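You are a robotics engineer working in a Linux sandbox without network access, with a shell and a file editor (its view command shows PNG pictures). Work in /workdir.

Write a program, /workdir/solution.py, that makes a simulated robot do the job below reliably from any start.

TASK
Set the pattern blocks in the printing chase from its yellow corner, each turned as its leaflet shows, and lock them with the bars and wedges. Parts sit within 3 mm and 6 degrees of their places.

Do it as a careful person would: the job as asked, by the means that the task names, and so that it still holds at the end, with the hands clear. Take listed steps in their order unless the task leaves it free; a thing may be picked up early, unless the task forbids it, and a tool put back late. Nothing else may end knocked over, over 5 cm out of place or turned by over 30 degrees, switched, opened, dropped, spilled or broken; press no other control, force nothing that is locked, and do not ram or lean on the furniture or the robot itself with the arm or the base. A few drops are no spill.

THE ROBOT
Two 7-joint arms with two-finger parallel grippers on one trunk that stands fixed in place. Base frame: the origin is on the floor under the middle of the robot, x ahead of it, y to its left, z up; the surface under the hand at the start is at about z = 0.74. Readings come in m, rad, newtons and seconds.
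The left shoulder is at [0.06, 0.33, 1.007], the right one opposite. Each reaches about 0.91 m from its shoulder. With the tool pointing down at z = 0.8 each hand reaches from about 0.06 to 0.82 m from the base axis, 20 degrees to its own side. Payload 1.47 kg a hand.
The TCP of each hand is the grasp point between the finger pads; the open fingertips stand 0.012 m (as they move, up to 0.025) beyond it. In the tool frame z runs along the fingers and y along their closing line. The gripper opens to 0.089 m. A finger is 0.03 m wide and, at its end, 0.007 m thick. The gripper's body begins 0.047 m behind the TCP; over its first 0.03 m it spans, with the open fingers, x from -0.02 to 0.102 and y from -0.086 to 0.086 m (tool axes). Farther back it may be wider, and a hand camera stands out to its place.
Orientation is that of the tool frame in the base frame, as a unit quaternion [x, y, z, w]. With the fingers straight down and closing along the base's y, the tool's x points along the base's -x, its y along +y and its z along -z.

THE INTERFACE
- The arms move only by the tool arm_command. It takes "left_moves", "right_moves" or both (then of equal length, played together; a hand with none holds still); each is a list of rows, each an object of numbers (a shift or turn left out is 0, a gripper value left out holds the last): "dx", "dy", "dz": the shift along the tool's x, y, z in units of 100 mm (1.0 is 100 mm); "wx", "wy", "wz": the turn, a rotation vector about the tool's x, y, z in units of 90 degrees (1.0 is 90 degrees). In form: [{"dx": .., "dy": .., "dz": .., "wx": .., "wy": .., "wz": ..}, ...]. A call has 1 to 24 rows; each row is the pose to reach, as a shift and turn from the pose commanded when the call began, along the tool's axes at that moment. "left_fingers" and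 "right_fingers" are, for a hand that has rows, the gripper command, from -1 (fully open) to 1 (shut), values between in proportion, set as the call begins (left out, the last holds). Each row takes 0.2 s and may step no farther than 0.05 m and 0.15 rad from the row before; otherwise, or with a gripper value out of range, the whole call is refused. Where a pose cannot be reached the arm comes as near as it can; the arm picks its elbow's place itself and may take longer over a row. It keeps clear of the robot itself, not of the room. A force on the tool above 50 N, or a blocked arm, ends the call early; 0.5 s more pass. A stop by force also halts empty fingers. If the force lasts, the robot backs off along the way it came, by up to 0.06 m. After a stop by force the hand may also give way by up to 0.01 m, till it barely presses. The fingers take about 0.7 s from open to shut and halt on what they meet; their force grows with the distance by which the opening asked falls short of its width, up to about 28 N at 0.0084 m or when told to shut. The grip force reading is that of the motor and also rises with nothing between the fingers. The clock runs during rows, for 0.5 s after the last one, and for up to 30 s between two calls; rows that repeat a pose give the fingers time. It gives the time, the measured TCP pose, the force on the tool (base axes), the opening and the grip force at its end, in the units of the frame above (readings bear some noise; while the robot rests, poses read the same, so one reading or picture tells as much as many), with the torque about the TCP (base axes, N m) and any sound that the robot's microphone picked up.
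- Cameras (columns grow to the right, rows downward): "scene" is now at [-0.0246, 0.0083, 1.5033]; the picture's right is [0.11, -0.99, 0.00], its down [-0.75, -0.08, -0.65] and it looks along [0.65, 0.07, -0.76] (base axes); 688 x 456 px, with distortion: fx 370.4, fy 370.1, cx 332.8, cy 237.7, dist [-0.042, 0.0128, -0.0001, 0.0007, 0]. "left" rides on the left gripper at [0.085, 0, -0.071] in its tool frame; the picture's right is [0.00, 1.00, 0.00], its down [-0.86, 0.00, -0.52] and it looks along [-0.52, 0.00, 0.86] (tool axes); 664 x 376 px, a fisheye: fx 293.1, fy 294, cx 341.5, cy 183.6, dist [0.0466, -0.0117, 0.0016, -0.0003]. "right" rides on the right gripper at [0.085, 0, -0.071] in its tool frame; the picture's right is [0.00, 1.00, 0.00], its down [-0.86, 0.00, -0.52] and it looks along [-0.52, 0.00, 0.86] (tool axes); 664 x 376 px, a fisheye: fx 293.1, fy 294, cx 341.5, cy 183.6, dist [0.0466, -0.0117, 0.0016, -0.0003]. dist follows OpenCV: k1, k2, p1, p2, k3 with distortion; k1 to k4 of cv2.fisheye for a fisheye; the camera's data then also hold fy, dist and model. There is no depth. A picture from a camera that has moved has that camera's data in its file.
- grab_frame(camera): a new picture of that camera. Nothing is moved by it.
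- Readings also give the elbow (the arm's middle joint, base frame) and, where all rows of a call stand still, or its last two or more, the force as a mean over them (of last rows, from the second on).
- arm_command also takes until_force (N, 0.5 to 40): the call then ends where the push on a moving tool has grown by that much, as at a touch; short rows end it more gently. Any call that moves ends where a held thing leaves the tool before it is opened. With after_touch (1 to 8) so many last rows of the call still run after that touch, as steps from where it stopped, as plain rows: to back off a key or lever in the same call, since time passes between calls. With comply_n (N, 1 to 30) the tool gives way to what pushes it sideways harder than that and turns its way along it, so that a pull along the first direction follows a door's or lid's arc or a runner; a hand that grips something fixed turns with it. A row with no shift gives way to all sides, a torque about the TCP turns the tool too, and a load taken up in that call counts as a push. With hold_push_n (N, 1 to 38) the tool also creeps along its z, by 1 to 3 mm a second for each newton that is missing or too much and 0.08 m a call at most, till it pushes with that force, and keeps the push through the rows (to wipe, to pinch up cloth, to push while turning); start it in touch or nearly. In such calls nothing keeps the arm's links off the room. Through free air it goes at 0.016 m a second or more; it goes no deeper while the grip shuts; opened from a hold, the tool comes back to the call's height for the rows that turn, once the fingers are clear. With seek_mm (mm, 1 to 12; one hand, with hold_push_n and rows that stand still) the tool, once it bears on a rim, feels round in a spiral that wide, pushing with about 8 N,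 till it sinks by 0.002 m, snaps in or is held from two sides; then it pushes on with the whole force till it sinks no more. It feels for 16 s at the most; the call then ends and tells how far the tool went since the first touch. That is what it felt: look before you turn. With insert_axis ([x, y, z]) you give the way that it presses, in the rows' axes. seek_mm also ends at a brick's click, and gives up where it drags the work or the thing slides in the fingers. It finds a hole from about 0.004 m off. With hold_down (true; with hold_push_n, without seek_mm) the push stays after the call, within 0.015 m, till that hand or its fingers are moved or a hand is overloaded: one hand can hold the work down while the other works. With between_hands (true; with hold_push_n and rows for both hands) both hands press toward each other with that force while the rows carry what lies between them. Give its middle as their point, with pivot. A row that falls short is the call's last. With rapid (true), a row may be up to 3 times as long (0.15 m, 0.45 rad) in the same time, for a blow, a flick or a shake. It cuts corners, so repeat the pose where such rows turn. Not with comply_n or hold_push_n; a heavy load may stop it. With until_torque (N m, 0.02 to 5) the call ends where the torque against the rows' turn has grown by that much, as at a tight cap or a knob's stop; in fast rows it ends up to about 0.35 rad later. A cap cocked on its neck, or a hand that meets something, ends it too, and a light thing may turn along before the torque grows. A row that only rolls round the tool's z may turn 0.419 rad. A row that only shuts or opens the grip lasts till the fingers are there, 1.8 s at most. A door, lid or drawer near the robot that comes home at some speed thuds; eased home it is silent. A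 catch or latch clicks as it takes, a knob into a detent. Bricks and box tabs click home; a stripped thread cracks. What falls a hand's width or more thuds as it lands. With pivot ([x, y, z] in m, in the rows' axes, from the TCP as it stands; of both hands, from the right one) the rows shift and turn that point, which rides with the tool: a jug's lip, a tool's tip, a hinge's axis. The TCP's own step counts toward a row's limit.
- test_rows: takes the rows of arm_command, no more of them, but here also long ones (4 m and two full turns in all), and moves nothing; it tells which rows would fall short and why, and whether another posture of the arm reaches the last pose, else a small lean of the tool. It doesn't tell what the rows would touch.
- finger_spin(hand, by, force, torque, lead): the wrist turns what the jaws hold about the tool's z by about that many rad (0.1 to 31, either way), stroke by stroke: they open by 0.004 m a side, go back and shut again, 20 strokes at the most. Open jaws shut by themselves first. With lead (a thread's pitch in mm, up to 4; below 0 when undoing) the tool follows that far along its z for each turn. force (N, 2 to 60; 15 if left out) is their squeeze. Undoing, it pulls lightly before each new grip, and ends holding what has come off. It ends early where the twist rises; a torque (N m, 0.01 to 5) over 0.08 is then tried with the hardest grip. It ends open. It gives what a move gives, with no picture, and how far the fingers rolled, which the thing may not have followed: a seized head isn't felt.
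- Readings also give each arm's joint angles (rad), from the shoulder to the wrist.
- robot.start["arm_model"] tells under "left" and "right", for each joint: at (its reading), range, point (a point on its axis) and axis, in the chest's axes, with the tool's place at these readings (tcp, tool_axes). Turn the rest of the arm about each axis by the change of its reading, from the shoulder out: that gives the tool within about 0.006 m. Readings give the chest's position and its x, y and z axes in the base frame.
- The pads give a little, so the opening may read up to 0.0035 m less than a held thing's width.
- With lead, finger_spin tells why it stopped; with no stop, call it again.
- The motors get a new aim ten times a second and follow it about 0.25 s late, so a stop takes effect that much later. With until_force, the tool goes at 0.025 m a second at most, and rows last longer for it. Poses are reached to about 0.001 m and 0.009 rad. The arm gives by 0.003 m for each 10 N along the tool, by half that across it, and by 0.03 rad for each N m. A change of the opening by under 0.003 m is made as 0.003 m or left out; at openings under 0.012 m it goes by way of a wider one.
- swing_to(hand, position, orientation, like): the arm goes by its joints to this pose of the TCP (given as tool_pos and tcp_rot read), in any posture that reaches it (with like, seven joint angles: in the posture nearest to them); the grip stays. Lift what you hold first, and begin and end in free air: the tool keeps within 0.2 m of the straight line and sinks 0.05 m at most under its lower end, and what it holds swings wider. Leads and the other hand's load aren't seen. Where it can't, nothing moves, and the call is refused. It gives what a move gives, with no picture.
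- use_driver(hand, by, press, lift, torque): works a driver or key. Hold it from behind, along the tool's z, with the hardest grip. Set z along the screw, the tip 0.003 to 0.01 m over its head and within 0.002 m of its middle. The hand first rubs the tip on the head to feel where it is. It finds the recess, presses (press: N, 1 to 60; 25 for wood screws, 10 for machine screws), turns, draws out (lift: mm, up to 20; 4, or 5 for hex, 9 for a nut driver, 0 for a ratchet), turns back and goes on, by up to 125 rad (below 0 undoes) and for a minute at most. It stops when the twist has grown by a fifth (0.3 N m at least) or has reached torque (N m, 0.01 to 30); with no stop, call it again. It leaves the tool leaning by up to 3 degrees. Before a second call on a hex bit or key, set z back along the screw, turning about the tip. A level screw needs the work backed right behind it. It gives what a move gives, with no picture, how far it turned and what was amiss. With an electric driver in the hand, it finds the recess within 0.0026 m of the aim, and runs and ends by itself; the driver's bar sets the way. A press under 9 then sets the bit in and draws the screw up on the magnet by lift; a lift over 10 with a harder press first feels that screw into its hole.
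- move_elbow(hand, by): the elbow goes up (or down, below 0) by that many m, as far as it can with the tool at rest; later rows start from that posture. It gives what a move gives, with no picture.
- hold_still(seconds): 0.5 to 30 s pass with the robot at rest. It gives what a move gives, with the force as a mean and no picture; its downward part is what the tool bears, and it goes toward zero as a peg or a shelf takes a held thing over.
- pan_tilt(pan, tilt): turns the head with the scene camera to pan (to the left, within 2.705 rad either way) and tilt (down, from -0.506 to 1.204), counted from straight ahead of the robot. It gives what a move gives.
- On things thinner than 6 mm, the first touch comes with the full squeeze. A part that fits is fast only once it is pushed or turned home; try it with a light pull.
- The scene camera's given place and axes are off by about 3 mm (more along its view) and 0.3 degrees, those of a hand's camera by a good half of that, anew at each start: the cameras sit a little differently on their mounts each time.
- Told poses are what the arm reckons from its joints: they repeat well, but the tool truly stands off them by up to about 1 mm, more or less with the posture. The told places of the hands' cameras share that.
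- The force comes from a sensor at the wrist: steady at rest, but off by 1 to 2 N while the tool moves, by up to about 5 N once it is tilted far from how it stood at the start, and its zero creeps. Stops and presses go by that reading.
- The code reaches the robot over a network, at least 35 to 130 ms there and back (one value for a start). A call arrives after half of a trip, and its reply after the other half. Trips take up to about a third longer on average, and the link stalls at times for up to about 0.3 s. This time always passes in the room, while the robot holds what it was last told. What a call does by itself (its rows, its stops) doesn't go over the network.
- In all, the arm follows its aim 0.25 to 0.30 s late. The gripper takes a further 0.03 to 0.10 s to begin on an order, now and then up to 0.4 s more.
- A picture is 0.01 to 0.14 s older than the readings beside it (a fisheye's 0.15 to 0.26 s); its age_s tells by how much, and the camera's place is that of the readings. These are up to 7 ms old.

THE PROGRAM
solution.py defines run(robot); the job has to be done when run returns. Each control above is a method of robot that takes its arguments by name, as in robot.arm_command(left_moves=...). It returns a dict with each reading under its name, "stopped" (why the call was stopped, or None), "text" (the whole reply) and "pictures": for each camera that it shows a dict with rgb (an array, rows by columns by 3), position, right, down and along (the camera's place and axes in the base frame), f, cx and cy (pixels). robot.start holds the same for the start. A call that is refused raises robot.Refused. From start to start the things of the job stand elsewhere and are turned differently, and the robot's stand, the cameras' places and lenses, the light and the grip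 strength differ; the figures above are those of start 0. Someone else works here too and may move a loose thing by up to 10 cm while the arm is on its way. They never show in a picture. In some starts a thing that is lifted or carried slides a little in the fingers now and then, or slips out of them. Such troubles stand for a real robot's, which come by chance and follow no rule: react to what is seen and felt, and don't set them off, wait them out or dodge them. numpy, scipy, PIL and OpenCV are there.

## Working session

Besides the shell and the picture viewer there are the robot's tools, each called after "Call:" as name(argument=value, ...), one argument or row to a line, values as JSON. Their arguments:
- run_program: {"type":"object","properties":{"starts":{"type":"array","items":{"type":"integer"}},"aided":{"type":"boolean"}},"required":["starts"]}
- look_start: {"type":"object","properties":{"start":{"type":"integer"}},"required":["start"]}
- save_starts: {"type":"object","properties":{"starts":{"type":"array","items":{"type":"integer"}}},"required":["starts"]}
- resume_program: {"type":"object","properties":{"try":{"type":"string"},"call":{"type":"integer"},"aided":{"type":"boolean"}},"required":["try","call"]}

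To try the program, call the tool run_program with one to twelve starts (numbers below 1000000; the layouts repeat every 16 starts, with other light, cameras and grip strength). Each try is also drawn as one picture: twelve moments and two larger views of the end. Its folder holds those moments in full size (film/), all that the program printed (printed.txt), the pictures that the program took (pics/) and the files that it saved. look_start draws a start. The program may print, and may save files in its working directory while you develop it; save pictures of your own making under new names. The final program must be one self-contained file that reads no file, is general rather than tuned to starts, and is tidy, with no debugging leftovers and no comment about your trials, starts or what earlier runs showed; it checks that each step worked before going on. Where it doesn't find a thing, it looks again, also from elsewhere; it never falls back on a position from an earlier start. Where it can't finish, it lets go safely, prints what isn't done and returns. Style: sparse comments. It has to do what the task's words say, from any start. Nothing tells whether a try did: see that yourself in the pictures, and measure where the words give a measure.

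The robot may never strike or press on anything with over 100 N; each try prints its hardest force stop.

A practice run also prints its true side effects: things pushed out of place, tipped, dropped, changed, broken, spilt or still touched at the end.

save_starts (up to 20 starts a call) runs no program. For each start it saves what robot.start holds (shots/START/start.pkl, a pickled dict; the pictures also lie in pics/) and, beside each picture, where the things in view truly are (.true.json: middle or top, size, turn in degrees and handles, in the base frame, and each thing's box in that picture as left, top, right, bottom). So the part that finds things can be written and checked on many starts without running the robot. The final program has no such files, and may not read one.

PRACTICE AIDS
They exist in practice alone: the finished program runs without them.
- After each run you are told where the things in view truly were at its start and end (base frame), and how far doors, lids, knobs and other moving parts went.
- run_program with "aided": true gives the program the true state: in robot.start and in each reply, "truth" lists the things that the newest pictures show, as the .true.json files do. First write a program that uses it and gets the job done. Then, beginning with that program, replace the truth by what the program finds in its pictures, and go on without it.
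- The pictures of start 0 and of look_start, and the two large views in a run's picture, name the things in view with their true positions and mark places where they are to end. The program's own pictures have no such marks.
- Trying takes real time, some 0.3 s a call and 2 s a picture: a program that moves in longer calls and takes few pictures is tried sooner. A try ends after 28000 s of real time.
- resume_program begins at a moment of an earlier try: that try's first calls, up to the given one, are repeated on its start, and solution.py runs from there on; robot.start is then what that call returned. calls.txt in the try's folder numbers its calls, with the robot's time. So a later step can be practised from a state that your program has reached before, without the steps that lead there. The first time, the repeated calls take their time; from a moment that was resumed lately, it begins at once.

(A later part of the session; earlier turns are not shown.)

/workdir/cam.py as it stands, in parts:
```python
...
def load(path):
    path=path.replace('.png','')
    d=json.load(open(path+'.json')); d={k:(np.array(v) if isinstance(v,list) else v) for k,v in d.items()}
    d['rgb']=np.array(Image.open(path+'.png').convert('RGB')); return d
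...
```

```bash
cd /workdir && cat src/c_fit.py src/d_find.py
```

```text
FLAT = (4 * MM, 4 * MM, 0, 0, 0, 6 * DEG)


def shape_of(kind):
    """A thing as prisms: outline, bottom, top and the contrast of its edges."""
    if kind == "chase":
        outer, inner = chase_outlines()
        return [(outer, 0, CHASE_TOP - TABLE, "dark"), (inner, CHASE_FLOOR - TABLE, CHASE_TOP - TABLE, "dark")]
    if kind == "tray":
        return [(rectangle(*TRAY_HALF), 0, TRAY_RIM - TABLE, "wood")]
    length, width, height = SIZE[kind]
    if kind in BLOCKS:
        return [(outline, height - 0.75 * RELIEF, height, kind) for outline in motif_outlines(kind)]
    top = rectangle(length / 2, width / 2)
    return [(top, height, height, kind)] + [(top, 0, height, kind)] * (kind == "bar")


def silhouette(shape, eye, spacing):
    """Points on the edges that bound the prisms as seen from `eye`, with outward directions and contrasts."""
    points, outward, contrasts = [], [], []
    for outline, bottom, top, contrast in shape:
        ends = np.roll(outline, -1, 0) if len(outline) > 2 else outline[1:]
        for a, b in zip(outline, ends):
            length = np.linalg.norm(b - a)
            normal = np.array([b[1] - a[1], a[0] - b[0], 0]) / length
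            z = bottom if normal[:2] @ (eye[:2] - a) > 0 else top
            n = int(length / spacing + 0.6)
            for t in 0.05 + 0.9 * (np.arange(n) + 0.5) / max(n, 1):
                points.append([*(a + t * (b - a)), z])
                outward.append(normal)
                contrasts.append(contrast)
    return np.array(points), np.array(outward), np.array(contrasts)


def hidden(eye, points, boxes):
    """Which points lie behind one of the boxes."""
    behind = np.zeros(len(points), bool)
    for box in boxes:
        back = box.pose.inverse()
        start, half = back(eye) - [0, 0, box.size[2] / 2], box.size / 2 + MM
        way = back(points) - back(eye) + 1e-12
        a, b = (-half - start) / way, (half - start) / way
        enter, leave = np.minimum(a, b).max(1), np.maximum(a, b).min(1)
        behind |= (enter < leave) & (enter < 1) & (leave > 0)
    return behind


def nearest_edges(view, pixels, normals, contrasts, reach):
    """Offset along each normal to the clearest edge within reach (pixels), and its steepness."""
    steps = np.arange(-reach - 1, reach + 1.01, 0.5)
    line = pixels[:, None] + steps[:, None] * normals[:, None]
    along = (normals[:, ::-1] * [1, -1])[:, None]
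    profile = np.mean([view.at(view.rgb, line + k * along) for k in (-1.5, -0.5, 0.5, 1.5)], 0) / view.level
    change, slope = profile[:, :-2] - profile[:, 2:], np.zeros((len(line), len(steps) - 2))
    for name in set(contrasts):
        these = contrasts == name
        if name in MIXES:
            slope[these] = change[these] @ MIXES[name]
        else:
            within = view.at(view.colour(name), (line[:, 1:-1] - 3 * normals[:, None])[these])
            slope[these] = np.linalg.norm(change[these], axis=2) * within
    steps, rows = steps[1:-1], np.arange(len(pixels))
    k = (slope * (1 - 0.3 * (steps / reach) ** 2))[:, 1:-1].argmax(1) + 1
    before, peak, after = slope[rows, k - 1], slope[rows, k], slope[rows, k + 1]
    between = np.clip(0.5 * (after - before) / np.maximum(2 * peak - before - after, 1e-6), -1, 1)
    return steps[k] + 0.5 * between, peak


def fit_edges(view, shape, guess, doubt, reaches=(4, 3, 2, 2), boxes=(), axes=np.eye(3), spacing=2.5 * MM):
    """Move a shape till its edges lie on those of the picture.

    `doubt` tells how far it may shift along and turn about `axes`. Gives the pose, the share of
    the visible edge that the picture bears out, and the share of the edge that is visible."""
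    basis = np.diag(doubt)[np.array(doubt) > 0]
    change = np.zeros(len(basis))

    def moved(amounts):
        step = amounts @ basis
        return guess.turned(axes @ step[3:]).shifted(axes @ step[:3])

    for reach in reaches:
        pose = moved(change)
        points, outward, contrasts = silhouette(shape, pose.inverse()(view.pose.p), spacing)
        visible = (view.read(view.seen, pose(points)) > 0.99) & ~hidden(view.pose.p, pose(points), boxes)
        if visible.sum() < 8:
            return guess, 0.0, 0.0
        points, outward, contrasts = points[visible], outward[visible], contrasts[visible]
        pixels = view.project(pose(points))
        tangents = unit(view.project(pose(points + 1e-4 * np.cross(UP, outward))) - pixels)
        normals = tangents[:, ::-1] * [1, -1]
        normals *= np.sign((normals * (view.project(pose(points + 1e-4 * outward)) - pixels)).sum(1))[:, None]
        offsets, steepness = nearest_edges(view, pixels, normals, contrasts, reach)
        slopes = np.stack([((view.project(moved(change + 1e-3 * e)(points)) - pixels) * normals).sum(1) / 1e-3
                           for e in np.eye(len(change))], 1)
        step = np.zeros(len(change))
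        for scale in np.geomspace(reach, 0.4, 6):
            weights = ramp(steepness, 0.02, 0.12) / (1 + ((offsets - slopes @ step) / scale) ** 2) ** 2
            weighted = slopes.T * weights
            step = np.linalg.solve(weighted @ slopes + np.eye(len(step)), weighted @ offsets - change)
        change += step
    agree = (np.abs(offsets - slopes @ step) < 1) & (steepness > 0.04)
    return moved(change), agree.mean(), visible.mean()


def fit_best(view, shape, guesses, doubt, **options):
    """The best of the fits that begin at several guesses."""
    rough = {**options, "reaches": (5, 3, 2), "spacing": 2 * options.get("spacing", 2.5 * MM)}
    fits = [fit_edges(view, shape, guess, doubt, **rough) for guess in guesses]
    return fit_edges(view, shape, max(fits, key=lambda fit: fit[1] * fit[2])[0], doubt, **options)


def round_about(pose, spread):
    shifts = np.arange(-spread, spread + MM, 5 * MM)
    return [pose.shifted([x, y, 0]) for x in shifts for y in shifts]


class Sheet:
    """A map of a patch of the table, seen from straight above."""

    def __init__(self, low, high, step):
        self.step = step
        self.xy = np.stack(np.meshgrid(np.arange(low[0], high[0], step), np.arange(low[1], high[1], step)), -1)

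    def read(self, view, image, z):
        return view.read(image * view.seen, np.dstack([self.xy, np.full(self.xy.shape[:2], z)]))

    def stamp(self, outlines, yaw, radius):
        image = np.zeros(((2 * radius + 1) * 4,) * 2, np.uint8)
        turned = [(o @ spin(yaw * UP)[:2, :2].T / self.step + radius + 0.5) * 4 - 0.5 for o in outlines]
        cv2.fillPoly(image, [np.round(o * 16).astype(np.int32) for o in turned], 1, shift=4)
        image = cv2.resize(image.astype(np.float32), (2 * radius + 1,) * 2, interpolation=cv2.INTER_AREA)
        return image / image.sum()

    def search(self, terms, yaws, least, apart, most):
        """Best places for a pattern, as (score, pose), no two closer than `apart` along and across it.

        A term is a map, the outlines within which it is averaged, and a weight."""
        radius = int(max(np.linalg.norm(o, axis=1).max() for _, outlines, _ in terms for o in outlines) / self.step) + 2
        scores = np.array([sum(cv2.filter2D(layer, -1, weight * self.stamp(outlines, yaw, radius), borderType=cv2.BORDER_CONSTANT)
                               for layer, outlines, weight in terms) for yaw in yaws])
        best, found = scores.max(0), []
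        while len(found) < most and best.max() > least:
            at = np.unravel_index(best.argmax(), best.shape)
            pose = Pose.flat(*self.xy[at], TABLE, yaws[scores[:, at[0], at[1]].argmax()])
            found.append((best[at], pose))
            best[(np.abs((self.xy - self.xy[at]) @ pose.R[:2, :2]) < apart).all(2)] = -1
        return found


def colour_cast(picture):
    """The camera's colour cast, from the commonest colour on the table."""
    view, sheet = View(picture), Sheet((0.3, -0.45), (0.7, 0.45), 5 * MM)
    seen = sheet.read(view, view.seen, TABLE) > 0.99
    chroma = np.stack([sheet.read(view, channel, TABLE)[seen] for channel in (view.red, view.blue)], 1)
    centre = TABLE_CHROMA
    for radius in (0.3, 0.2, 0.1, 0.1):
        centre = np.median(chroma[np.linalg.norm(chroma - centre, axis=1) < radius], 0)
    return centre - TABLE_CHROMA


def mounting(view, tool, opening):
    """The error of a hand camera's mounting, from where the open finger pads show in its picture."""
    tip, half, pads = fingertip(opening), opening / 2 + 0.8 * MM, []
    for side in (1, -1):
        sole = np.array([(-12 * MM, side * half), (12 * MM, side * half)])
        toe = np.array([(14.3 * MM, side * (half + 2 * MM)), (14.3 * MM, side * (half + 6 * MM))])
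        pads += [(sole[::side], tip, tip, "dark"), (toe[::side], tip - 1.1 * MM, tip - 1.1 * MM, "dark")]
    pose, support, _ = fit_edges(view, pads, tool, (2 * MM,) * 3 + (0,) * 3, (12, 8, 5, 3, 2), spacing=MM)
    return Pose(view.pose.R.T @ (tool.p - pose.p)) if support > 0.7 else None


def brightness(view, sheet):
    """Log brightness of the picture over that of the table."""
    table = sheet.read(view, view.colour("table"), TABLE) > 0.5
    return view.light - (np.median(sheet.read(view, view.light, TABLE)[table]) if table.any() else view.light.mean())


def find_table(view, sheet):
    """The outline of the table's top."""
    _, labels, stats, _ = cv2.connectedComponentsWithStats(
        cv2.erode((sheet.read(view, view.colour("table"), TABLE) > 0.5).astype(np.uint8), np.ones((3, 3), np.uint8)))
    large = 1 + np.flatnonzero(stats[1:, cv2.CC_STAT_AREA] > 0.1 * stats[1:, cv2.CC_STAT_AREA].max())
    return cv2.convexHull(sheet.xy[np.isin(labels, large)].astype(np.float32))


def find_leaflet(view, sheet):
    """The leaflet as a thin box, or None."""
    half = LEAFLET_WIDTH / 2
    white = sheet.read(view, ramp(brightness(view, sheet), 0.1, 0.35) * ramp(np.abs(view.red - view.blue), 0.25, 0.15), TABLE)
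    table = sheet.read(view, view.colour("table"), TABLE)
    terms = [(white, [patch(0, 0.016, -half, half)], 1), (white, [patch(-0.016, 0, -half, half)], -1),
             (table, [patch(0, 0.1, -half, half)], -1),
             (table, [patch(0, 0.04, half + 0.01, half + 0.04), patch(0, 0.04, -half - 0.04, -half - 0.01)], 0.3)]
    for _, foot in sheet.search(terms, np.arange(-30, 31, 3) * DEG, 0.6, 1, 1):
        guess = foot * Pose(R=spin([0, LEAFLET_LEAN - 90 * DEG, 0]))
        paper = [(patch(0, LEAFLET_HEIGHT, -half, half), 0, 0, "light")]
        pose = fit_edges(view, paper, guess, FLAT, spacing=10 * MM)[0]
        return Box("leaflet", pose * Pose((LEAFLET_HEIGHT / 2, 0, -0.02)), (LEAFLET_HEIGHT, LEAFLET_WIDTH, 0.02))


def find_trays(view, sheet):
    wood = sheet.read(view, view.colour("wood"), TRAY_FLOOR)
    inside, around = rectangle(*TRAY_HALF), rectangle(*(TRAY_HALF + 0.015))
    found = sheet.search([(wood, [inside], 1), (wood, [around, inside], -1)], np.arange(-45, 45, 3) * DEG, 0.4, 0.24, 2)
    return [fit_edges(view, shape_of("tray"), guess, FLAT, spacing=8 * MM)[0] for _, guess in found]


def find_chase(view, sheet):
    """The pose of the chase, or None."""
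    grey = ramp(np.hypot(view.red, view.blue), 0.2, 0.12) * ramp(brightness(view, sheet), -0.1, -0.4)
    frame, yellow = sheet.read(view, grey, CHASE_TOP), sheet.read(view, view.colour("yellow"), CHASE_TOP)
    terms = [(frame, chase_outlines(), 1), (frame, chase_outlines()[1:], -0.5), (yellow, yellow_mark(), 0.5)]
    for _, guess in sheet.search(terms, np.arange(0, 360, 4) * DEG, 0.5, 1, 1):
        pose, support, _ = fit_edges(view, shape_of("chase"), guess, FLAT, (6, 4, 3, 2, 2), spacing=5 * MM)
        return pose if support > 0.4 else None


def find_parts(view, sheet, floor_under):
    """The upright parts on a sheet, roughly placed, each with a score."""
    found, eye = [], view.pose.p
    for kind, (length, width, height) in SIZE.items():
        z, colour, top = TRAY_FLOOR - 2 * MM + height, view.colour(kind), rectangle(length / 2, width / 2)
        layer = sheet.read(view, colour, z)
        if kind in BLOCKS:
            inside, around, yaws = motif_outlines(kind), motif_outlines(kind) + [top], np.arange(0, 360, 9)
        else:
            layer = np.minimum(layer, sheet.read(view, colour, z - height + (WEDGE_TAPER if kind == "wedge" else 6 * MM)))
            inside, around = [top], [top, rectangle(length / 2 + 6 * MM, width / 2 + 6 * MM)]
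            yaws = np.arange(0, 180, 3 if kind == "bar" else 9)
        if layer.sum() * sheet.step ** 2 < 100 * MM ** 2:
            continue
        for score, guess in sheet.search([(layer, inside, 1), (layer, around, -1)], yaws * DEG, 0.42, 0.85 * SIZE[kind][:2], 12):
            floor = floor_under(guess.p)
            middle = eye + ([*guess.p[:2], z] - eye) * (floor + height - eye[2]) / (z - eye[2])
            found.append((score, Box(kind, Pose([*middle[:2], floor], guess.R))))
    return found
```

```bash
cd /workdir && cat src/e_bench.py src/f_hand.py
```

```text
class Bench:
    """What is known of the things on the table."""

    def __init__(self, view):
        sheet = Sheet((0.2, -0.75), (1.1, 0.75), 4 * MM)
        self.table = find_table(view, sheet)
        self.leaflet = find_leaflet(view, sheet)
        if self.leaflet is None:
            raise Trouble("the leaflet is not in sight")
        self.hide_leaflet(view)
        self.chase = find_chase(view, sheet)
        self.trays = [tray for tray in find_trays(view, sheet) if self.on_table(tray.p, 0.08)]
        if self.chase is None or not self.trays:
            raise Trouble("the chase or the trays are not in sight")
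        self.parts = []

    def hide_leaflet(self, view):
        view.seen[view.outline(Box("leaflet", self.leaflet.pose, self.leaflet.size + [0.02, 0.02, 0]).points(2))] = 0

    def on_table(self, point, margin):
        return cv2.pointPolygonTest(self.table, (float(point[0]), float(point[1])), True) > margin

    def in_chase(self, point):
        return (np.abs(self.chase.inverse()(point)[:2]) < OUTER).all()

    def floor_under(self, point):
        if self.in_chase(point):
            return self.chase.p[2] + CHASE_FLOOR - TABLE
        return TRAY_FLOOR if any((np.abs(tray.inverse()(point)[:2]) < TRAY_HALF).all() for tray in self.trays) else TABLE

    def rims(self):
        return walls("chase", self.chase) + [wall for tray in self.trays for wall in walls("tray", tray)]

    def others(self, part=None):
        return [other for other in self.parts if other is not part]

    def offset(self, slot, part):
        """How far a part is from a place: x and y in the chase's frame, and the turn."""
        pose = self.chase.inverse() * part.pose
        return (pose.p - slot.pose.p)[:2], wrap(pose.yaw - slot.pose.yaw, 2 * np.pi if slot.kind in BLOCKS else np.pi)

    def occupant(self, slot):
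        """The part that lies in a place, or near enough to be pushed there."""
        for part in self.parts:
            shift, turn = self.offset(slot, part)
            if part.kind == slot.kind and np.abs(shift).max() < (0.024 if part.kind in BLOCKS else 0.005) and abs(turn) < 15 * DEG:
                return part

    def move_chase(self, pose):
        change = pose * self.chase.inverse()
        for part in self.parts:
            if self.in_chase(part.pose.p):
                part.pose = change * part.pose
        self.chase = pose

    def sight_chase(self, view, held=(), spread=0):
        """Measure the chase afresh; False where the picture does not bear it out."""
        doubt, boxes = (3 * MM, 3 * MM, 1.5 * MM, 0, 0, 2 * DEG), self.parts + list(held)
        pose, support, visible = fit_best(view, shape_of("chase"), round_about(self.chase, spread), doubt,
                                          reaches=(6, 4, 3, 2, 2), boxes=boxes, spacing=3 * MM)
        if support < 0.5 and not spread:
            return self.sight_chase(view, held, 0.015)
        if support < 0.5 or visible < 0.1:
            return False
        self.move_chase(pose)
        return True

    def sight_trays(self, view):
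        for i, tray in enumerate(self.trays):
            if np.linalg.norm((tray.p - view.pose.p)[:2]) < 0.12:
                pose, support, visible = fit_best(view, shape_of("tray"), round_about(tray, 0.01), FLAT, spacing=5 * MM)
                if support > 0.7 and visible > 0.5:
                    self.trays[i] = pose

    def sight_parts(self, view):
        """Bring the parts under a camera up to date."""
        eye = view.pose.p
        radius = min(0.3, 1.1 * (eye[2] - CHASE_TOP))
        self.hide_leaflet(view)
        for mark in yellow_mark():
            view.seen[view.outline(self.chase(np.c_[mark, np.full(4, CHASE_TOP - TABLE)]), 2)] = 0
        sheet = Sheet(eye[:2] - radius - 0.04, eye[:2] + radius + 0.04, 2 * MM)
        fresh = []
        for _, part in sorted(find_parts(view, sheet, self.floor_under), key=lambda pair: -pair[0]):
            if self.on_table(part.pose.p, 0.01) and not any(overlap(part, other) for other in fresh):
                fresh.append(part)
        sure = []
        for part in fresh:
            boxes = self.rims() + [other for other in fresh if other is not part]
            pose, support, _ = fit_edges(view, shape_of(part.kind), part.pose, FLAT, (4, 3, 2, 2), boxes)
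            if support > 0.55:
                part.pose = pose
                ends = part.pose(np.array([(x, 0, 1) for x in (-0.53, 0, 0.53)]) * part.size)
                whole = view.read(view.seen, ends).min() > 0.99 and view.read(view.seen, part.points()).mean() > 0.7
                sure += [part] * bool(whole and np.linalg.norm((part.pose.p - eye)[:2]) < radius)
        kept = [part for part in self.parts if not any(overlap(part, new) for new in sure) and not gone(view, part, radius)]
        self.parts = kept + [part for part in fresh if part in sure or not any(overlap(part, old) for old in kept)]
        return sure


def overlap(a, b):
    core = a.pose(np.array([(x, 0, 0.5) for x in np.linspace(-0.35, 0.35, 7)]) * a.size)
    return b.distance(core).min() < 3 * MM


def gone(view, part, radius):
    """Whether a picture shows plainly that a part is no longer where it was."""
    if part.kind in BLOCKS:
        spots = motif_outlines(part.kind)[-1]
        spots = (spots + spots[::-1]) / 2 if part.kind == "ring" else (spots + spots.mean(0)) / 2
    else:
        spots = np.outer(np.linspace(-0.4, 0.4, 9), [part.size[0], 0])
    spots = part.pose(np.c_[spots, np.full(len(spots), part.size[2])])
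    seen = (view.read(view.seen, spots) > 0.99) & (np.linalg.norm((spots - view.pose.p)[:, :2], axis=1) < 0.8 * radius)
    return seen.mean() > 0.6 and view.read(view.colour(part.kind), spots)[seen].mean() < 0.2


OPEN = 0.0888


def heading(tool):
    return np.arctan2(tool.R[0, 1], -tool.R[1, 1])


def apart(a, b):
    """Distance and angle between two poses."""
    return np.linalg.norm(a.p - b.p), Rotation.from_matrix(a.R.T @ b.R).magnitude()


class Hand:
    """One arm with its gripper and camera. `aim` is the pose last commanded, `pose` the one read."""

    def __init__(self, robot, side):
        self.robot, self.side = robot, side
        self.sign = 1 if side == "left" else -1
        self.shoulder = np.array([0.06, 0.33 * self.sign, 1.007])
        self.home = Pose((0.45, 0.42 * self.sign, 0.98), tool_turn(0, 0.35))
        self.cast, self.mounts, self.camera = None, [], []
        self.held = self.grip = None
        self.read(robot.start)
        self.aim = self.pose

    def read(self, reply):
        self.pose = Pose(reply[f"{self.side}_tool_pos"], Rotation.from_quat(reply[f"{self.side}_tcp_rot"]).as_matrix())
        self.opening = reply[f"{self.side}_opening"]
        self.force = np.array(reply[f"{self.side}_ft_force"])

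    def bearing(self, tool):
        return np.arctan2(*(tool.p - self.shoulder)[1::-1])

    def twist(self, tool):
        return wrap(heading(tool) - self.bearing(tool))

    def slack(self, tool):
        """How far within the arm's reach a pose lies."""
        if abs(self.twist(tool)) > 2.7 or self.sign * tool.p[1] < -0.27:
            return -1.0
        way = self.shoulder - tool([0, 0, -0.247])
        along = way @ tool.R[:, 2]
        return 0.640 - np.hypot(np.sqrt(way @ way - along ** 2) - 0.076, along)

    def swivel(self, a, b):
        """The turn from one pose to another by the way that the wrist can take."""
        return self.bearing(b) + self.twist(b) - self.bearing(a) - self.twist(a)

    def between(self, a, b, shares):
        first, last = (spin(-heading(tool) * UP) @ tool.R for tool in (a, b))
        lean, turn = Rotation.from_matrix(first.T @ last).as_rotvec(), self.swivel(a, b)
        return [Pose(a.p + t * (b.p - a.p), spin((heading(a) + t * turn) * UP) @ first @ spin(t * lean)) for t in shares]

    def unfold(self):
        """Swing to the waiting place, in the posture that reaches the whole table."""
        self.read(self.robot.swing_to(hand=self.side, position=self.home.p.tolist(), like=[0, 0.1, 0, 1.8, 0, 1.0, 0],
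                                      orientation=Rotation.from_matrix(self.home.R).as_quat().tolist()))
        self.aim = self.home

    def play(self, poses, opening=None, guard=None):
        """Go through poses, one each row; False where the arm was stopped."""
        for first in range(0, len(poses), 20):
            rows, back = [], self.aim.inverse()
            for pose in poses[first:first + 20]:
                step = back * pose
                values = np.r_[step.p / 0.1, Rotation.from_matrix(step.R).as_rotvec() / (90 * DEG)]
                rows.append(dict(zip(("dx", "dy", "dz", "wx", "wy", "wz"), values.tolist())))
            call = {f"{self.side}_moves": rows}
            if opening is not None and first == 0:
                call[f"{self.side}_fingers"] = float(np.clip(1 - 2 * opening / OPEN, -1, 1))
            if guard:
                call["until_force"] = guard
            reply = self.robot.arm_command(**call)
            self.read(reply)
            self.aim = pose
            if reply["stopped"] or "out of reach" in reply["text"]:
                self.aim = self.pose
                if reply["stopped"]:
                    return False
                distance, angle = apart(self.pose, pose)
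                if distance > 4 * MM or angle > 3 * DEG:
                    raise Trouble(f"the {self.side} hand could not reach")
        return True

    def move(self, *goals, opening=None, rest=0):
        """Move briskly through free air."""
        poses, last = [], self.aim
        for goal in goals:
            distance, angle = apart(last, goal)
            turn = abs(self.swivel(last, goal))
            size = max(distance / 0.04, np.hypot(turn, apart(last.turned(self.swivel(last, goal) * UP), goal)[1]) / 0.135)
            t = np.linspace(0, 1, int(1.25 * size + np.sqrt(distance / 0.03)) + 2)[1:]
            poses += self.between(last, goal, t * (0.5 + 1.5 * t - t * t))
            last = goal
        if not self.play(poses + [last] * rest, opening):
            raise Trouble(f"the {self.side} hand was stopped on its way")

    def feel(self, goal, guard, fine=4 * MM):
        """Move gently, the last stretch slowest, till the goal or a touch. Gives the distance left."""
        distance, angle = apart(self.aim, goal)
        marks = np.r_[np.arange(0, min(fine, distance), 1.3 * MM), np.arange(fine, distance, 4.5 * MM)]
        shares = np.union1d(1 - marks / max(distance, 1e-9), np.linspace(1, 0, int(angle / (2 * DEG)) + 1, endpoint=False))
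        if self.play(self.between(self.aim, goal, shares), guard=guard):
            return 0.0
        return np.linalg.norm(goal.p - self.pose.p)

    def set_fingers(self, opening):
        self.play([self.aim] * 2, opening)

    def look(self):
        """A picture with the fingers masked; `view.tool` is the tool's pose in it."""
        reply = self.robot.grab_frame(camera=self.side)
        picture = reply["pictures"][self.side]
        if self.cast is None:
            self.cast = colour_cast(picture)
        told = View(picture, self.cast)
        self.camera.append(self.pose.inverse() * told.pose)
        camera = Pose(np.median([c.p for c in self.camera], 0), Rotation.from_matrix([c.R for c in self.camera]).mean().as_matrix())
        told.tool = told.pose * camera.inverse()
        if self.opening > OPEN - MM and len(self.mounts) < 7:
            mount = mounting(told, told.tool, OPEN)
            self.mounts += [mount.p] if mount else []
        view = told
        view.pose = told.pose * Pose(np.median(self.mounts, 0) if self.mounts else (0, 0, 0))
        for body in finger_bodies(self.opening):
            view.seen[view.outline(view.tool(body), 1)] = 0
        return view
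```

```bash
cd /workdir && cat src/g_plan.py; cat dev.py
```

```text
CARRY = 0.798
TILTS = np.array([20, 30, 10, 0, 38]) * DEG
ALONG_ROW, DOWN_COLUMN = np.array([1.0, 0, 0]), np.array([0, -1.0, 0])

Grip = namedtuple("Grip", "pose width merit")
Step = namedtuple("Step", "pose guard leeway")
Plan = namedtuple("Plan", "score hand part grip place slot")


def body_height(kind):
    return SIZE[kind][2] - RELIEF * (kind in BLOCKS)


@functools.cache
def grips(kind):
    """Ways to hold a part by its top, as poses of the tool in the part's frame."""
    depths = {"bar": (5.5, 4), "wedge": (7.5, 5.5)}.get(kind, (11, 8))
    found, width = [], SIZE[kind][1]
    for yaw, tilt, depth in itertools.product(np.arange(0, 360, 90 if kind in BLOCKS else 180) * DEG, TILTS, depths):
        turn, forward = tool_turn(yaw, tilt), spin(yaw * UP)[:, 0]
        points = finger_points(width) @ turn.T
        rise = body_height(kind) - depth * MM - points[:, 2].min()
        low = points[points[:, 2] + rise < SIZE[kind][2]] @ forward
        for bias in (0, -2.5, 2.5) if kind in BLOCKS else (0,):
            pose = Pose(rise * UP + forward * (bias * MM - (low.min() + low.max()) / 2), turn)
            ideal = 20 * DEG if kind in BLOCKS else 10 * DEG
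            found.append(Grip(pose, width, -1.5 * abs(tilt - ideal) - 0.5 * (depth != depths[0]) - 0.02 * abs(bias)))
    return found


def closing_axis(place, grip):
    """The chase's axis along which the fingers close, and the other one; both lead away from the yellow corner."""
    return (ALONG_ROW, DOWN_COLUMN) if abs((place * grip).R[0, 1]) > 0.7 else (DOWN_COLUMN, ALONG_ROW)


def block_route(slot, grip):
    """Down a finger's room away from the next block, then sideways up to the other neighbour."""
    side, edge = closing_axis(slot.pose, grip)
    beside_block = slot.across if side is ALONG_ROW else slot.down
    start = slot.pose.shifted(side * (17 * MM if beside_block else 3 * MM) + edge * 3 * MM + 0.7 * MM * UP)
    if slot.across == slot.down == 3:
        over = (CHASE_TOP - CHASE_FLOOR + MM) * UP
        touch = start.shifted(over - 4.2 * MM * edge)
        return [Step(start.shifted(over), 4, 2 * MM), Step(touch, 2.5, 4 * MM), Step(touch.shifted(-over), 5, 15 * MM)]
    touch = start.shifted(-4.2 * MM * edge)
    steps = [Step(start, 4, 3 * MM), Step(touch, 2.5, 5 * MM)]
    return steps + [Step(touch.shifted(-4.2 * MM * side), 2.5, 5 * MM)] * (not beside_block)


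def dip_route(slot, place, grip):
    """One end first, up to the end of the recess, then level, as low as the fingers can go."""
    length, width, _ = SIZE[slot.kind]
    sink, gap, floor = (6 * MM, 3 * MM, 27.5 * MM) if slot.kind == "bar" else (3.5 * MM, 2 * MM, 23.5 * MM)
    ahead = place.R[:, 0] * np.sign(grip.R[0, 0])
    level = place.shifted(UP * max(MM, place.p[2] + floor - (place * grip)(finger_points(width))[:, 2].min()))
    end = place.p + ahead * length / 2
    dipped = place.turned(np.cross(UP, ahead) * np.arcsin((sink + 3 * MM) / length), end)
    dipped = dipped.shifted(UP * (CHASE_TOP - CHASE_FLOOR - sink))
    dipped = dipped.shifted(UP * max(0, place.p[2] + floor - (dipped * grip)(finger_points(width))[:, 2].min()))
    over = ahead * 1.2 * MM
    return [Step(dipped.shifted(-gap * ahead), 4, 1.5 * MM), Step(dipped.shifted(over), 2.5, gap + 2 * MM),
            Step(level.shifted(over + ahead * 0.3 * MM), 6, 6 * MM)]


class Planner:
    """Chooses hands, grips and paths. `snags` are tool poses at which something has gone wrong."""

    def __init__(self, bench, hands):
        self.bench, self.hands, self.snags = bench, hands, []

    def route(self, kind, place, slot, grip):
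        """The steps that bring a part to a place: a slot's, in the chase's frame, or a free one on the table."""
        if slot is None:
            return [Step(place.shifted(-MM * UP), 3, 5 * MM)]
        steps = block_route(slot, grip) if kind in BLOCKS else dip_route(slot, place, grip)
        return [step._replace(pose=self.bench.chase * step.pose) for step in steps]

    def leaflet_room(self, tool, opening, held=None):
        points = tool(hand_points(opening))
        return clearance(points if held is None else np.vstack([points, held]), [self.bench.leaflet])

    def ease(self, hand, tools):
        """Merit of a hand for these poses, or None where one is out of its reach."""
        slack = min(hand.slack(tool) for tool in tools)
        if slack < 0:
            return None
        snags = sum(hand is other and distance < 0.025 and angle < 8 * DEG
                    for other, snag in self.snags for distance, angle in [min(apart(snag, tool) for tool in tools)])
        return min(slack, 0.03) / 0.04 - snags

    def effort(self, hand, tool):
        return np.linalg.norm(tool.p - hand.aim.p) + 0.15 * abs(hand.swivel(hand.aim, tool))

    def pick_room(self, part, grip):
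        """The best opening for a pick and the room that the fingers then have."""
        tool, boxes = part.pose * grip.pose, self.bench.rims() + self.bench.others(part)
        if self.leaflet_room(tool, OPEN) < 6 * MM:
            return -1.0, 0.0
        shut = clearance(tool(finger_points(grip.width)), boxes)
        return max((min(spare / 2 - 0.5 * MM, shut, clearance(tool(finger_points(grip.width + spare)), boxes)), grip.width + spare)
                   for spare in (9 * MM, 6.5 * MM, 4.5 * MM))

    def place_room(self, kind, steps, slot, grip, part=None):
        """The room that the fingers have along a route, and the tool's poses."""
        width, tools = SIZE[kind][1], [step.pose * grip for step in steps]
        others = self.bench.others(part)
        if slot is not None and kind not in BLOCKS:
            others = [other for other in others if not self.bench.in_chase(other.pose.p)]
        boxes = others + (self.bench.rims() if kind in BLOCKS else [])
        room = min(clearance(tool(finger_points(opening)), boxes) for tool in tools for opening in (width, width + 5 * MM))
        if self.leaflet_room(tools[0], width + 5 * MM) < 6 * MM:
            room = -1.0
        return room, tools + [self.over(tools[0], steps[0].pose)]

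    def over(self, tool, part):
        """The tool's pose with the part raised to carrying height."""
        return tool.shifted(UP * (CARRY - part.p[2]))

    def placings(self, kind, places, slot, hands):
        """For each grip and hand the best place, as {(grip's index, hand): (merit, place)}."""
        best = {}
        for (index, grip), place in itertools.product(enumerate(grips(kind)), places):
            steps = self.route(kind, place, slot, grip.pose)
            if max(hand.slack(steps[0].pose * grip.pose) for hand in hands) < 0:
                continue
            room, tools = self.place_room(kind, steps, slot, grip.pose)
            for hand in hands if room > 0.3 * MM else ():
                ease = self.ease(hand, tools)
                if ease is not None:
                    merit = ease + min(room, 2.5 * MM) / (2.5 * MM) + grip.merit
                    best[index, hand] = max(best.get((index, hand), (-np.inf,)), (merit, place), key=lambda pair: pair[0])
        return best

    def transfer(self, parts, placings, slot=None):
        """The best plan that takes one of the parts to one of the placings, or None."""
        plans = []
        for part in parts:
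            rooms = {}
            for (index, hand), (merit, place) in placings.items():
                grip = grips(part.kind)[index]
                tool = part.pose * grip.pose
                above = self.over(tool, part.pose)
                ease = self.ease(hand, [tool, above])
                if ease is None:
                    continue
                if index not in rooms:
                    rooms[index] = self.pick_room(part, grip)[0]
                if rooms[index] > 0.5 * MM:
                    end = (place if slot is None else self.bench.chase * place) * grip.pose
                    effort = self.effort(hand, above) + 0.1 * abs(hand.swivel(tool, end))
                    plans.append(Plan(merit + ease + min(rooms[index], 3 * MM) / (2 * MM) - effort, hand, part, grip, place, slot))
        return max(plans, key=lambda plan: plan.score, default=None)

    def free_spot(self, kind, part=None):
        """The free place on the table that lies nearest to both shoulders' middle reach."""
        boxes, radius = self.bench.rims() + self.bench.others(part), SIZE[kind][0] / 2 + 0.012
        ring = radius * np.array([(np.cos(t), np.sin(t), 0) for t in np.arange(16) * np.pi / 8])
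        disc = np.vstack([ring, ring / 2, [(0, 0, 0)]]) + 8 * MM * UP
        spots = [np.array([x, y, TABLE]) for x in np.arange(0.35, 0.56, 0.02) for y in np.arange(-0.3, 0.31, 0.02)]
        for spot in sorted(spots, key=lambda spot: np.hypot(spot[0] - 0.45, 0.6 * spot[1])):
            if self.bench.on_table(spot, radius + 0.02) and clearance(spot + disc, boxes) >= 0.02:
                return spot
        raise Trouble("there is no free place on the table")

    def spots(self, kind, part=None):
        spot = self.free_spot(kind, part)
        return [Pose.flat(*spot, yaw) for yaw in np.arange(0, 360, 45) * DEG]

    def plan(self, slot, parts):
        """A plan to fill a slot with one of the parts, or one that sets it down for a better grip."""
        places = [slot.pose] + [slot.pose.turned(np.pi * UP)] * (slot.kind not in BLOCKS)
        placings = self.placings(slot.kind, places, slot, self.hands)
        if not placings:
            raise Trouble(f"no hand can reach the place of the {slot.name}")
        direct = self.transfer(parts, placings, slot)
        if direct is not None and direct.score > 1.5:
            return direct
        onward = [(self.transfer([Box(slot.kind, spot)], placings, slot), spot) for spot in self.spots(slot.kind)]
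        onward = sorted([(plan.score, spot) for plan, spot in onward if plan], key=lambda pair: -pair[0])
        good = [spot for score, spot in onward if score > onward[0][0] - 0.4]
        detour = self.transfer(parts, self.placings(slot.kind, good, None, self.hands)) if good else None
        if direct is not None and (detour is None or direct.score > min(detour.score, onward[0][0]) - 1.2):
            return direct
        return detour

    def stance(self, place_tool, ideal_tilt, yaws):
        """The best hand and pose for work with shut fingers; `place_tool` gives poses and merits for a turn of the tool."""
        options = []
        for yaw, tilt in itertools.product(yaws, TILTS):
            for tools, merit in place_tool(tool_turn(yaw, tilt)):
                if self.leaflet_room(tools[0], 0) > 6 * MM:
                    for hand in self.hands:
                        ease = self.ease(hand, tools + [tools[0].shifted(0.04 * UP)])
                        if ease is not None:
                            options.append((merit + ease - abs(tilt - ideal_tilt) - 3 * self.effort(hand, tools[0]), hand, tools))
        if not options:
            raise Trouble("no hand can get at the part")
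        return max(options, key=lambda option: option[0])[1:]

    def push(self, part, way, distance):
        """A hand with the first and last poses of its tool for pushing a block with the back of its shut fingers."""
        boxes, sideways = self.bench.rims() + self.bench.others(part), np.cross(UP, way)
        back = part.pose.p + way * (((part.points(2) - part.pose.p) @ way).min())

        def place_tool(turn):
            points = finger_points(0) @ turn.T
            boss = np.abs(points @ way) > 8 * MM
            rise = part.size[2] + 1.5 * MM - points[boss, 2].min()
            low = points[points[:, 2] + rise < part.size[2]] @ sideways
            for bias in np.array([0, -3, 3]) * MM:
                start = Pose(back + rise * UP - 10 * MM * way + sideways * (bias - (low.min() + low.max()) / 2), turn)
                end = start.shifted(way * (distance + 5 * MM))
                room = min(clearance(tool(finger_points(0)), boxes) for tool in (start, end))
                if room > 0.3 * MM:
                    yield [start, end], min(room, 3 * MM) / (3 * MM) - 30 * abs(bias)

        return self.stance(place_tool, 20 * DEG, np.arctan2(way[1], way[0]) + np.array([90, -90]) * DEG)

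    def press(self, top, yaw):
        """A hand and the pose in which its shut fingers touch a point from above."""
        def place_tool(turn):
            points = finger_points(0) @ turn.T
            yield [Pose(top - points[points[:, 2] < points[:, 2].min() + 0.2 * MM].mean(0), turn)], 0.0

        hand, (tool,) = self.stance(place_tool, 0.0, yaw + np.array([0, np.pi]))
        return hand, tool

    def vantage(self, hand, point, height):
        """A pose from which a hand's camera looks down on a point, or as near to it as the hand can get."""
        tool = Pose((point[0] - 0.04, point[1], height), tool_turn(0, 0.5))
        inward = unit(([0.35, 0.2 * hand.sign, height] - tool.p) + 1e-6)
        for _ in range(60):
            if hand.slack(tool) > 0.01 and self.leaflet_room(tool, OPEN) > 0.019:
                break
            tool = tool.shifted(0.01 * inward)
        return tool

    def path(self, hand, goal):
        """Waypoints to a goal that keep within reach and away from the leaflet."""
        def worst(tools):
            rooms = [self.leaflet_room(tool, OPEN, hand.held and Box(hand.held, tool * hand.grip.inverse()).points()) for tool in tools]
            return min(min(rooms) - 6 * MM, min(hand.slack(tool) for tool in tools))

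        options, bound = [], min(0, worst([hand.aim, goal])) - MM
        for pull in (0, 0.03, 0.07, 0.12, 0.2):
            vias = [tool.shifted(pull * unit((hand.shoulder - tool.p) * [1, 0.5, 0])) for tool in (hand.aim, goal)] * (pull > 0)
            stops = [hand.aim] + vias + [goal]
            room = worst([tool for a, b in zip(stops, stops[1:]) for tool in hand.between(a, b, np.linspace(0, 1, 9))])
            if room >= bound:
                return stops[1:]
            options.append((room, stops[1:]))
        return max(options, key=lambda option: option[0])[1]
import glob, json, sys, time
import numpy as np
from PIL import Image
np.set_printoptions(precision=2,suppress=True,linewidth=200)
_src=''.join(open(f).read() for f in sorted(glob.glob('/workdir/src/[a-z]_*.py')))
open('/workdir/built.py','w').write(_src)
sys.path.insert(0,'/workdir')
from built import *
from cam import load
def truth(i):
    seen={}
    for c in ['scene','left','right']:
        for t in json.load(open(f'/workdir/shots/{i%16}/pics/000_{c}.true.json'))['things']:
            seen[(t['name'],tuple(t['centre']))]=t
    return list(seen.values())
def tile(ims,path='/workdir/v/a.png',nc=4):
    ims=[np.dstack([i]*3) if i.ndim==2 else i for i in ims]
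    h=max(i.shape[0] for i in ims)+2; w=max(i.shape[1] for i in ims)+2
    W=np.zeros((h*((len(ims)+nc-1)//nc),w*nc,3),np.uint8)
    for k,i in enumerate(ims): W[(k//nc)*h:(k//nc)*h+i.shape[0],(k%nc)*w:(k%nc)*w+i.shape[1]]=np.clip(i,0,255)
    Image.fromarray(W).save(path)
def ortho(v,img,z,xr,yr,res):
    X,Y=np.meshgrid(np.arange(xr[1],xr[0],-res),np.arange(yr[1],yr[0],-res),indexing='ij')
    return v.read(img,np.stack([X,Y,X*0+z],-1))
```

View /workdir/start0/pics/000_scene.png

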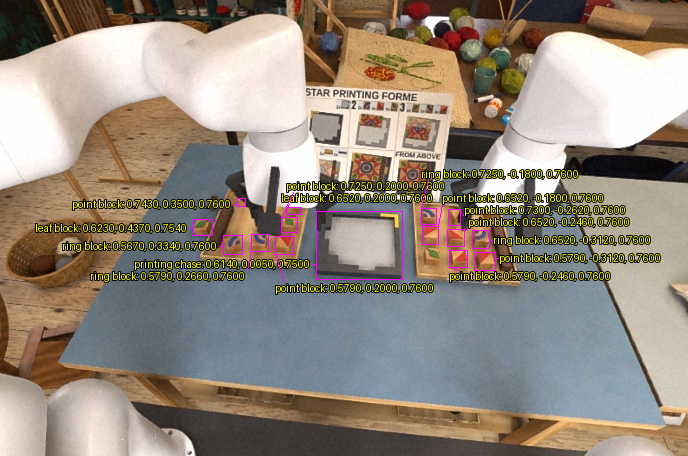

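```bash
cd /workdir && cat solution.py | head -80; cat t9.py; ls runs; ls runs/006_start1/pics | head -30; ls v | head -50
```

```text
import numpy as np, cv2, pickle, time
from scipy.spatial.transform import Rotation as Rot
np.set_printoptions(precision=4,suppress=True,linewidth=200)
def tool_rot(yaw=0.0, tilt=0.0):
    D=np.diag([1.,-1,-1])
    return Rot.from_euler('z',yaw).as_matrix()@Rot.from_euler('y',-tilt).as_matrix()@D
LOG=[]
class Arm:
    def __init__(s,robot,side):
        s.r=robot; s.side=side; s.upd(robot.start)
        s.p,s.R=s.mp,s.mR
    def upd(s,o):
        s.o=o
        s.mp=np.array(o[s.side+'_tool_pos']); s.mR=Rot.from_quat(o[s.side+'_tcp_rot']).as_matrix()
    def rep(s,tag=''):
        o=s.o
        extra=[l for l in o['text'].split('\n') if not any(l.startswith(k) for k in ('time','left_','right_','chest','head','left joints','right joints'))]
        print(tag,s.side,'t',o['time'],s.mp,'err',np.round((s.mp-s.p)*1000,1),np.round(np.degrees(Rot.from_matrix(s.mR@s.R.T).as_rotvec()),2),'F',o[s.side+'_ft_force'],'open',o[s.side+'_opening'],o[s.side+'_finger_force'],(o['stopped'] or '')[:70],[e[:150] for e in extra if not e.startswith('stopped')])
    def swing(s,p,R,like):
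        o=s.r.swing_to(hand=s.side,position=list(map(float,p)),orientation=list(map(float,Rot.from_matrix(R).as_quat())),like=like); s.upd(o); s.p,s.R=np.array(p),R; s.rep('swing')
    def move(s,p,R=None,step=0.04,fingers=None,hold=0,**kw):
        p=np.array(p,float); R=s.R if R is None else R
        d=s.R.T@(p-s.p); w=Rot.from_matrix(s.R.T@R).as_rotvec()
        n=int(max(1,np.ceil(np.linalg.norm(d)/step),np.ceil(np.linalg.norm(w)/0.14)))
        if n+hold>24:
            s.move((p+s.p)/2,s.R@Rot.from_rotvec(w/2).as_matrix(),step,fingers,**kw)
            return s.move(p,R,step,fingers,hold,**kw)
        rows=[dict(zip(['dx','dy','dz','wx','wy','wz'],map(float,np.r_[d*10*k/n,w/(np.pi/2)*k/n]))) for k in range(1,n+1)]
        rows+=rows[-1:]*hold
        a={s.side+'_moves':rows}
        if fingers is not None: a[s.side+'_fingers']=fingers
        o=s.r.arm_command(**a,**kw); s.upd(o)
        s.p,s.R=p,R
        s.rep()
        if o['stopped'] or 'out of reach' in o['text']: s.p,s.R=s.mp,s.mR
        return o
    def shot(s,tag=''):
        o=s.r.grab_frame(camera=s.side); print('  shot',tag)
        return o['pictures'][s.side]
def run(robot):
    import builtins
    t0=time.time()
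    Arm.rep=lambda s,tag='':None
    L=Arm(robot,'left'); Rr=Arm(robot,'right')
    Rr.swing([0.45,-0.42,0.98],tool_rot(0,0.35),[0,0.1,0,1.8,0,1.0,0])
    L.swing([0.45,0.42,0.98],tool_rot(0,0.35),[0,0.1,0,1.8,0,1.0,0])
    robot.grab_frame(camera='scene')
    for A,s in ((L,1),(Rr,-1)):
        for p,yaw,t in [([0.63,0.32*s+0.02,0.96],0,0.5),([0.63,0.04,0.93],0,0.5),([0.62,0.04,0.83],0,0.35),([0.70,0.27*s+0.02,0.84],0,0.35),([0.62,0.36*s+0.03,0.84],0.0,0.35)]:
            A.move(p,tool_rot(yaw,t),step=0.05,hold=1); A.shot()
        A.move([0.5,0.42*s,0.92])
    print(A.o['time'],time.time()-t0)
from t4 import *
for i in range(1,9):
    p=load(f'runs/006_start{i}/pics/004_scene'); B=Bench(View(p,colour_cast(p))); V=views(i)
    old=B.chase; ok=B.sight_chase(V['left'][1],spread=0.02); d=(B.chase.p-old.p)*[1,1,0]
    B.trays=[t.shifted(d) for t in B.trays]; B.leaflet.pose=B.leaflet.pose.shifted(d)
    out=[]
    for s in V:
        B.sight_trays(V[s][0])
        for j in (0,3,4):
            t0=time.time(); B.sight_parts(V[s][j]); dt=time.time()-t0
            out.append(''.join(str(sum(p.kind==k for p in B.parts)) for k in COUNT)+' '+str([(p.kind[0],*(p.pose.p[:2]*1000).round().astype(int).tolist(),round(p.pose.yaw/DEG)%180) for p in B.parts if p.kind not in BLOCKS and (p.pose.p[1]>0)==(s=='left')]).replace(' ','').replace("'",''))
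    print(i,ok,round(dt,2),B.table[:,0].min(0),B.table[:,0].max(0)); print('  ',*out[:3]); print('  ',*out[3:])
    import pickle; pickle.dump(B,open(f'v/bench{i}.pkl','wb'))
002_start3
003_start0
004_start0
005_start0
006_start1
006_start2
006_start3
006_start4
006_start5
006_start6
006_start7
006_start8
000_left.json
000_left.png
000_right.json
000_right.png
000_scene.json
000_scene.png
004_scene.json
004_scene.png
006_left.json
006_left.png
008_left.json
008_left.png
011_left.json
011_left.png
013_left.json
013_left.png
015_left.json
015_left.png
019_right.json
019_right.png
021_right.json
021_right.png
024_right.json
024_right.png
026_right.json
026_right.png
028_right.json
028_right.png
a.png
all0.png
all1.png
b.png
bench1.pkl
bench2.pkl
bench3.pkl
bench4.pkl
bench5.pkl
bench6.pkl
bench7.pkl
bench8.pkl
chase.pkl
l013.png
l016.png
l018.png
l020.png
leaf.npy
m.png
res.pkl
```

```bash
cd /workdir && cat > t12.py <<'E'
from dev import *
a=np.load('v/leaf.npy'); print(a.shape,a.dtype,a.max())
Image.fromarray(np.clip(a,0,255).astype(np.uint8)).save('v/a.png')
E
python3 t12.py
```

```text
(441, 441, 3) float32 190.4959
```

View /workdir/v/a.png

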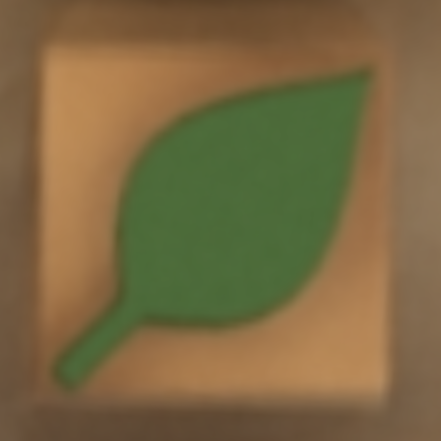

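```bash
cd /workdir && ls runs/002_start3/pics runs/003_start0/pics runs/004_start0/pics | grep png | tr '\n' ' '; python3 -c "
from PIL import Image
for f in ['l013','l016','l018','l020']: print(Image.open(f'v/{f}.png').size)"
```

```text
000_left.png 000_right.png 000_scene.png 000_left.png 000_right.png 000_scene.png 004_scene.png 006_left.png 009_left.png 011_left.png 013_left.png 016_left.png 018_left.png 020_left.png 023_left.png 025_left.png 027_left.png 030_left.png 032_right.png 034_right.png 000_left.png 000_right.png 000_scene.png 005_left.png 007_left.png 010_left.png 012_left.png 015_left.png 017_left.png 020_left.png 022_left.png 024_left.png 026_left.png 029_left.png 031_left.png 033_left.png 036_left.png 038_left.png 040_left.png 043_left.png 045_left.png 047_left.png 050_left.png 052_left.png 054_left.png 056_left.png 059_left.png 062_left.png 067_left.png 072_left.png 077_left.png 082_left.png 087_left.png 092_left.png 097_left.png 105_right.png 107_right.png 110_right.png 112_right.png (664, 376)
(664, 376)
(664, 376)
(664, 376)
```

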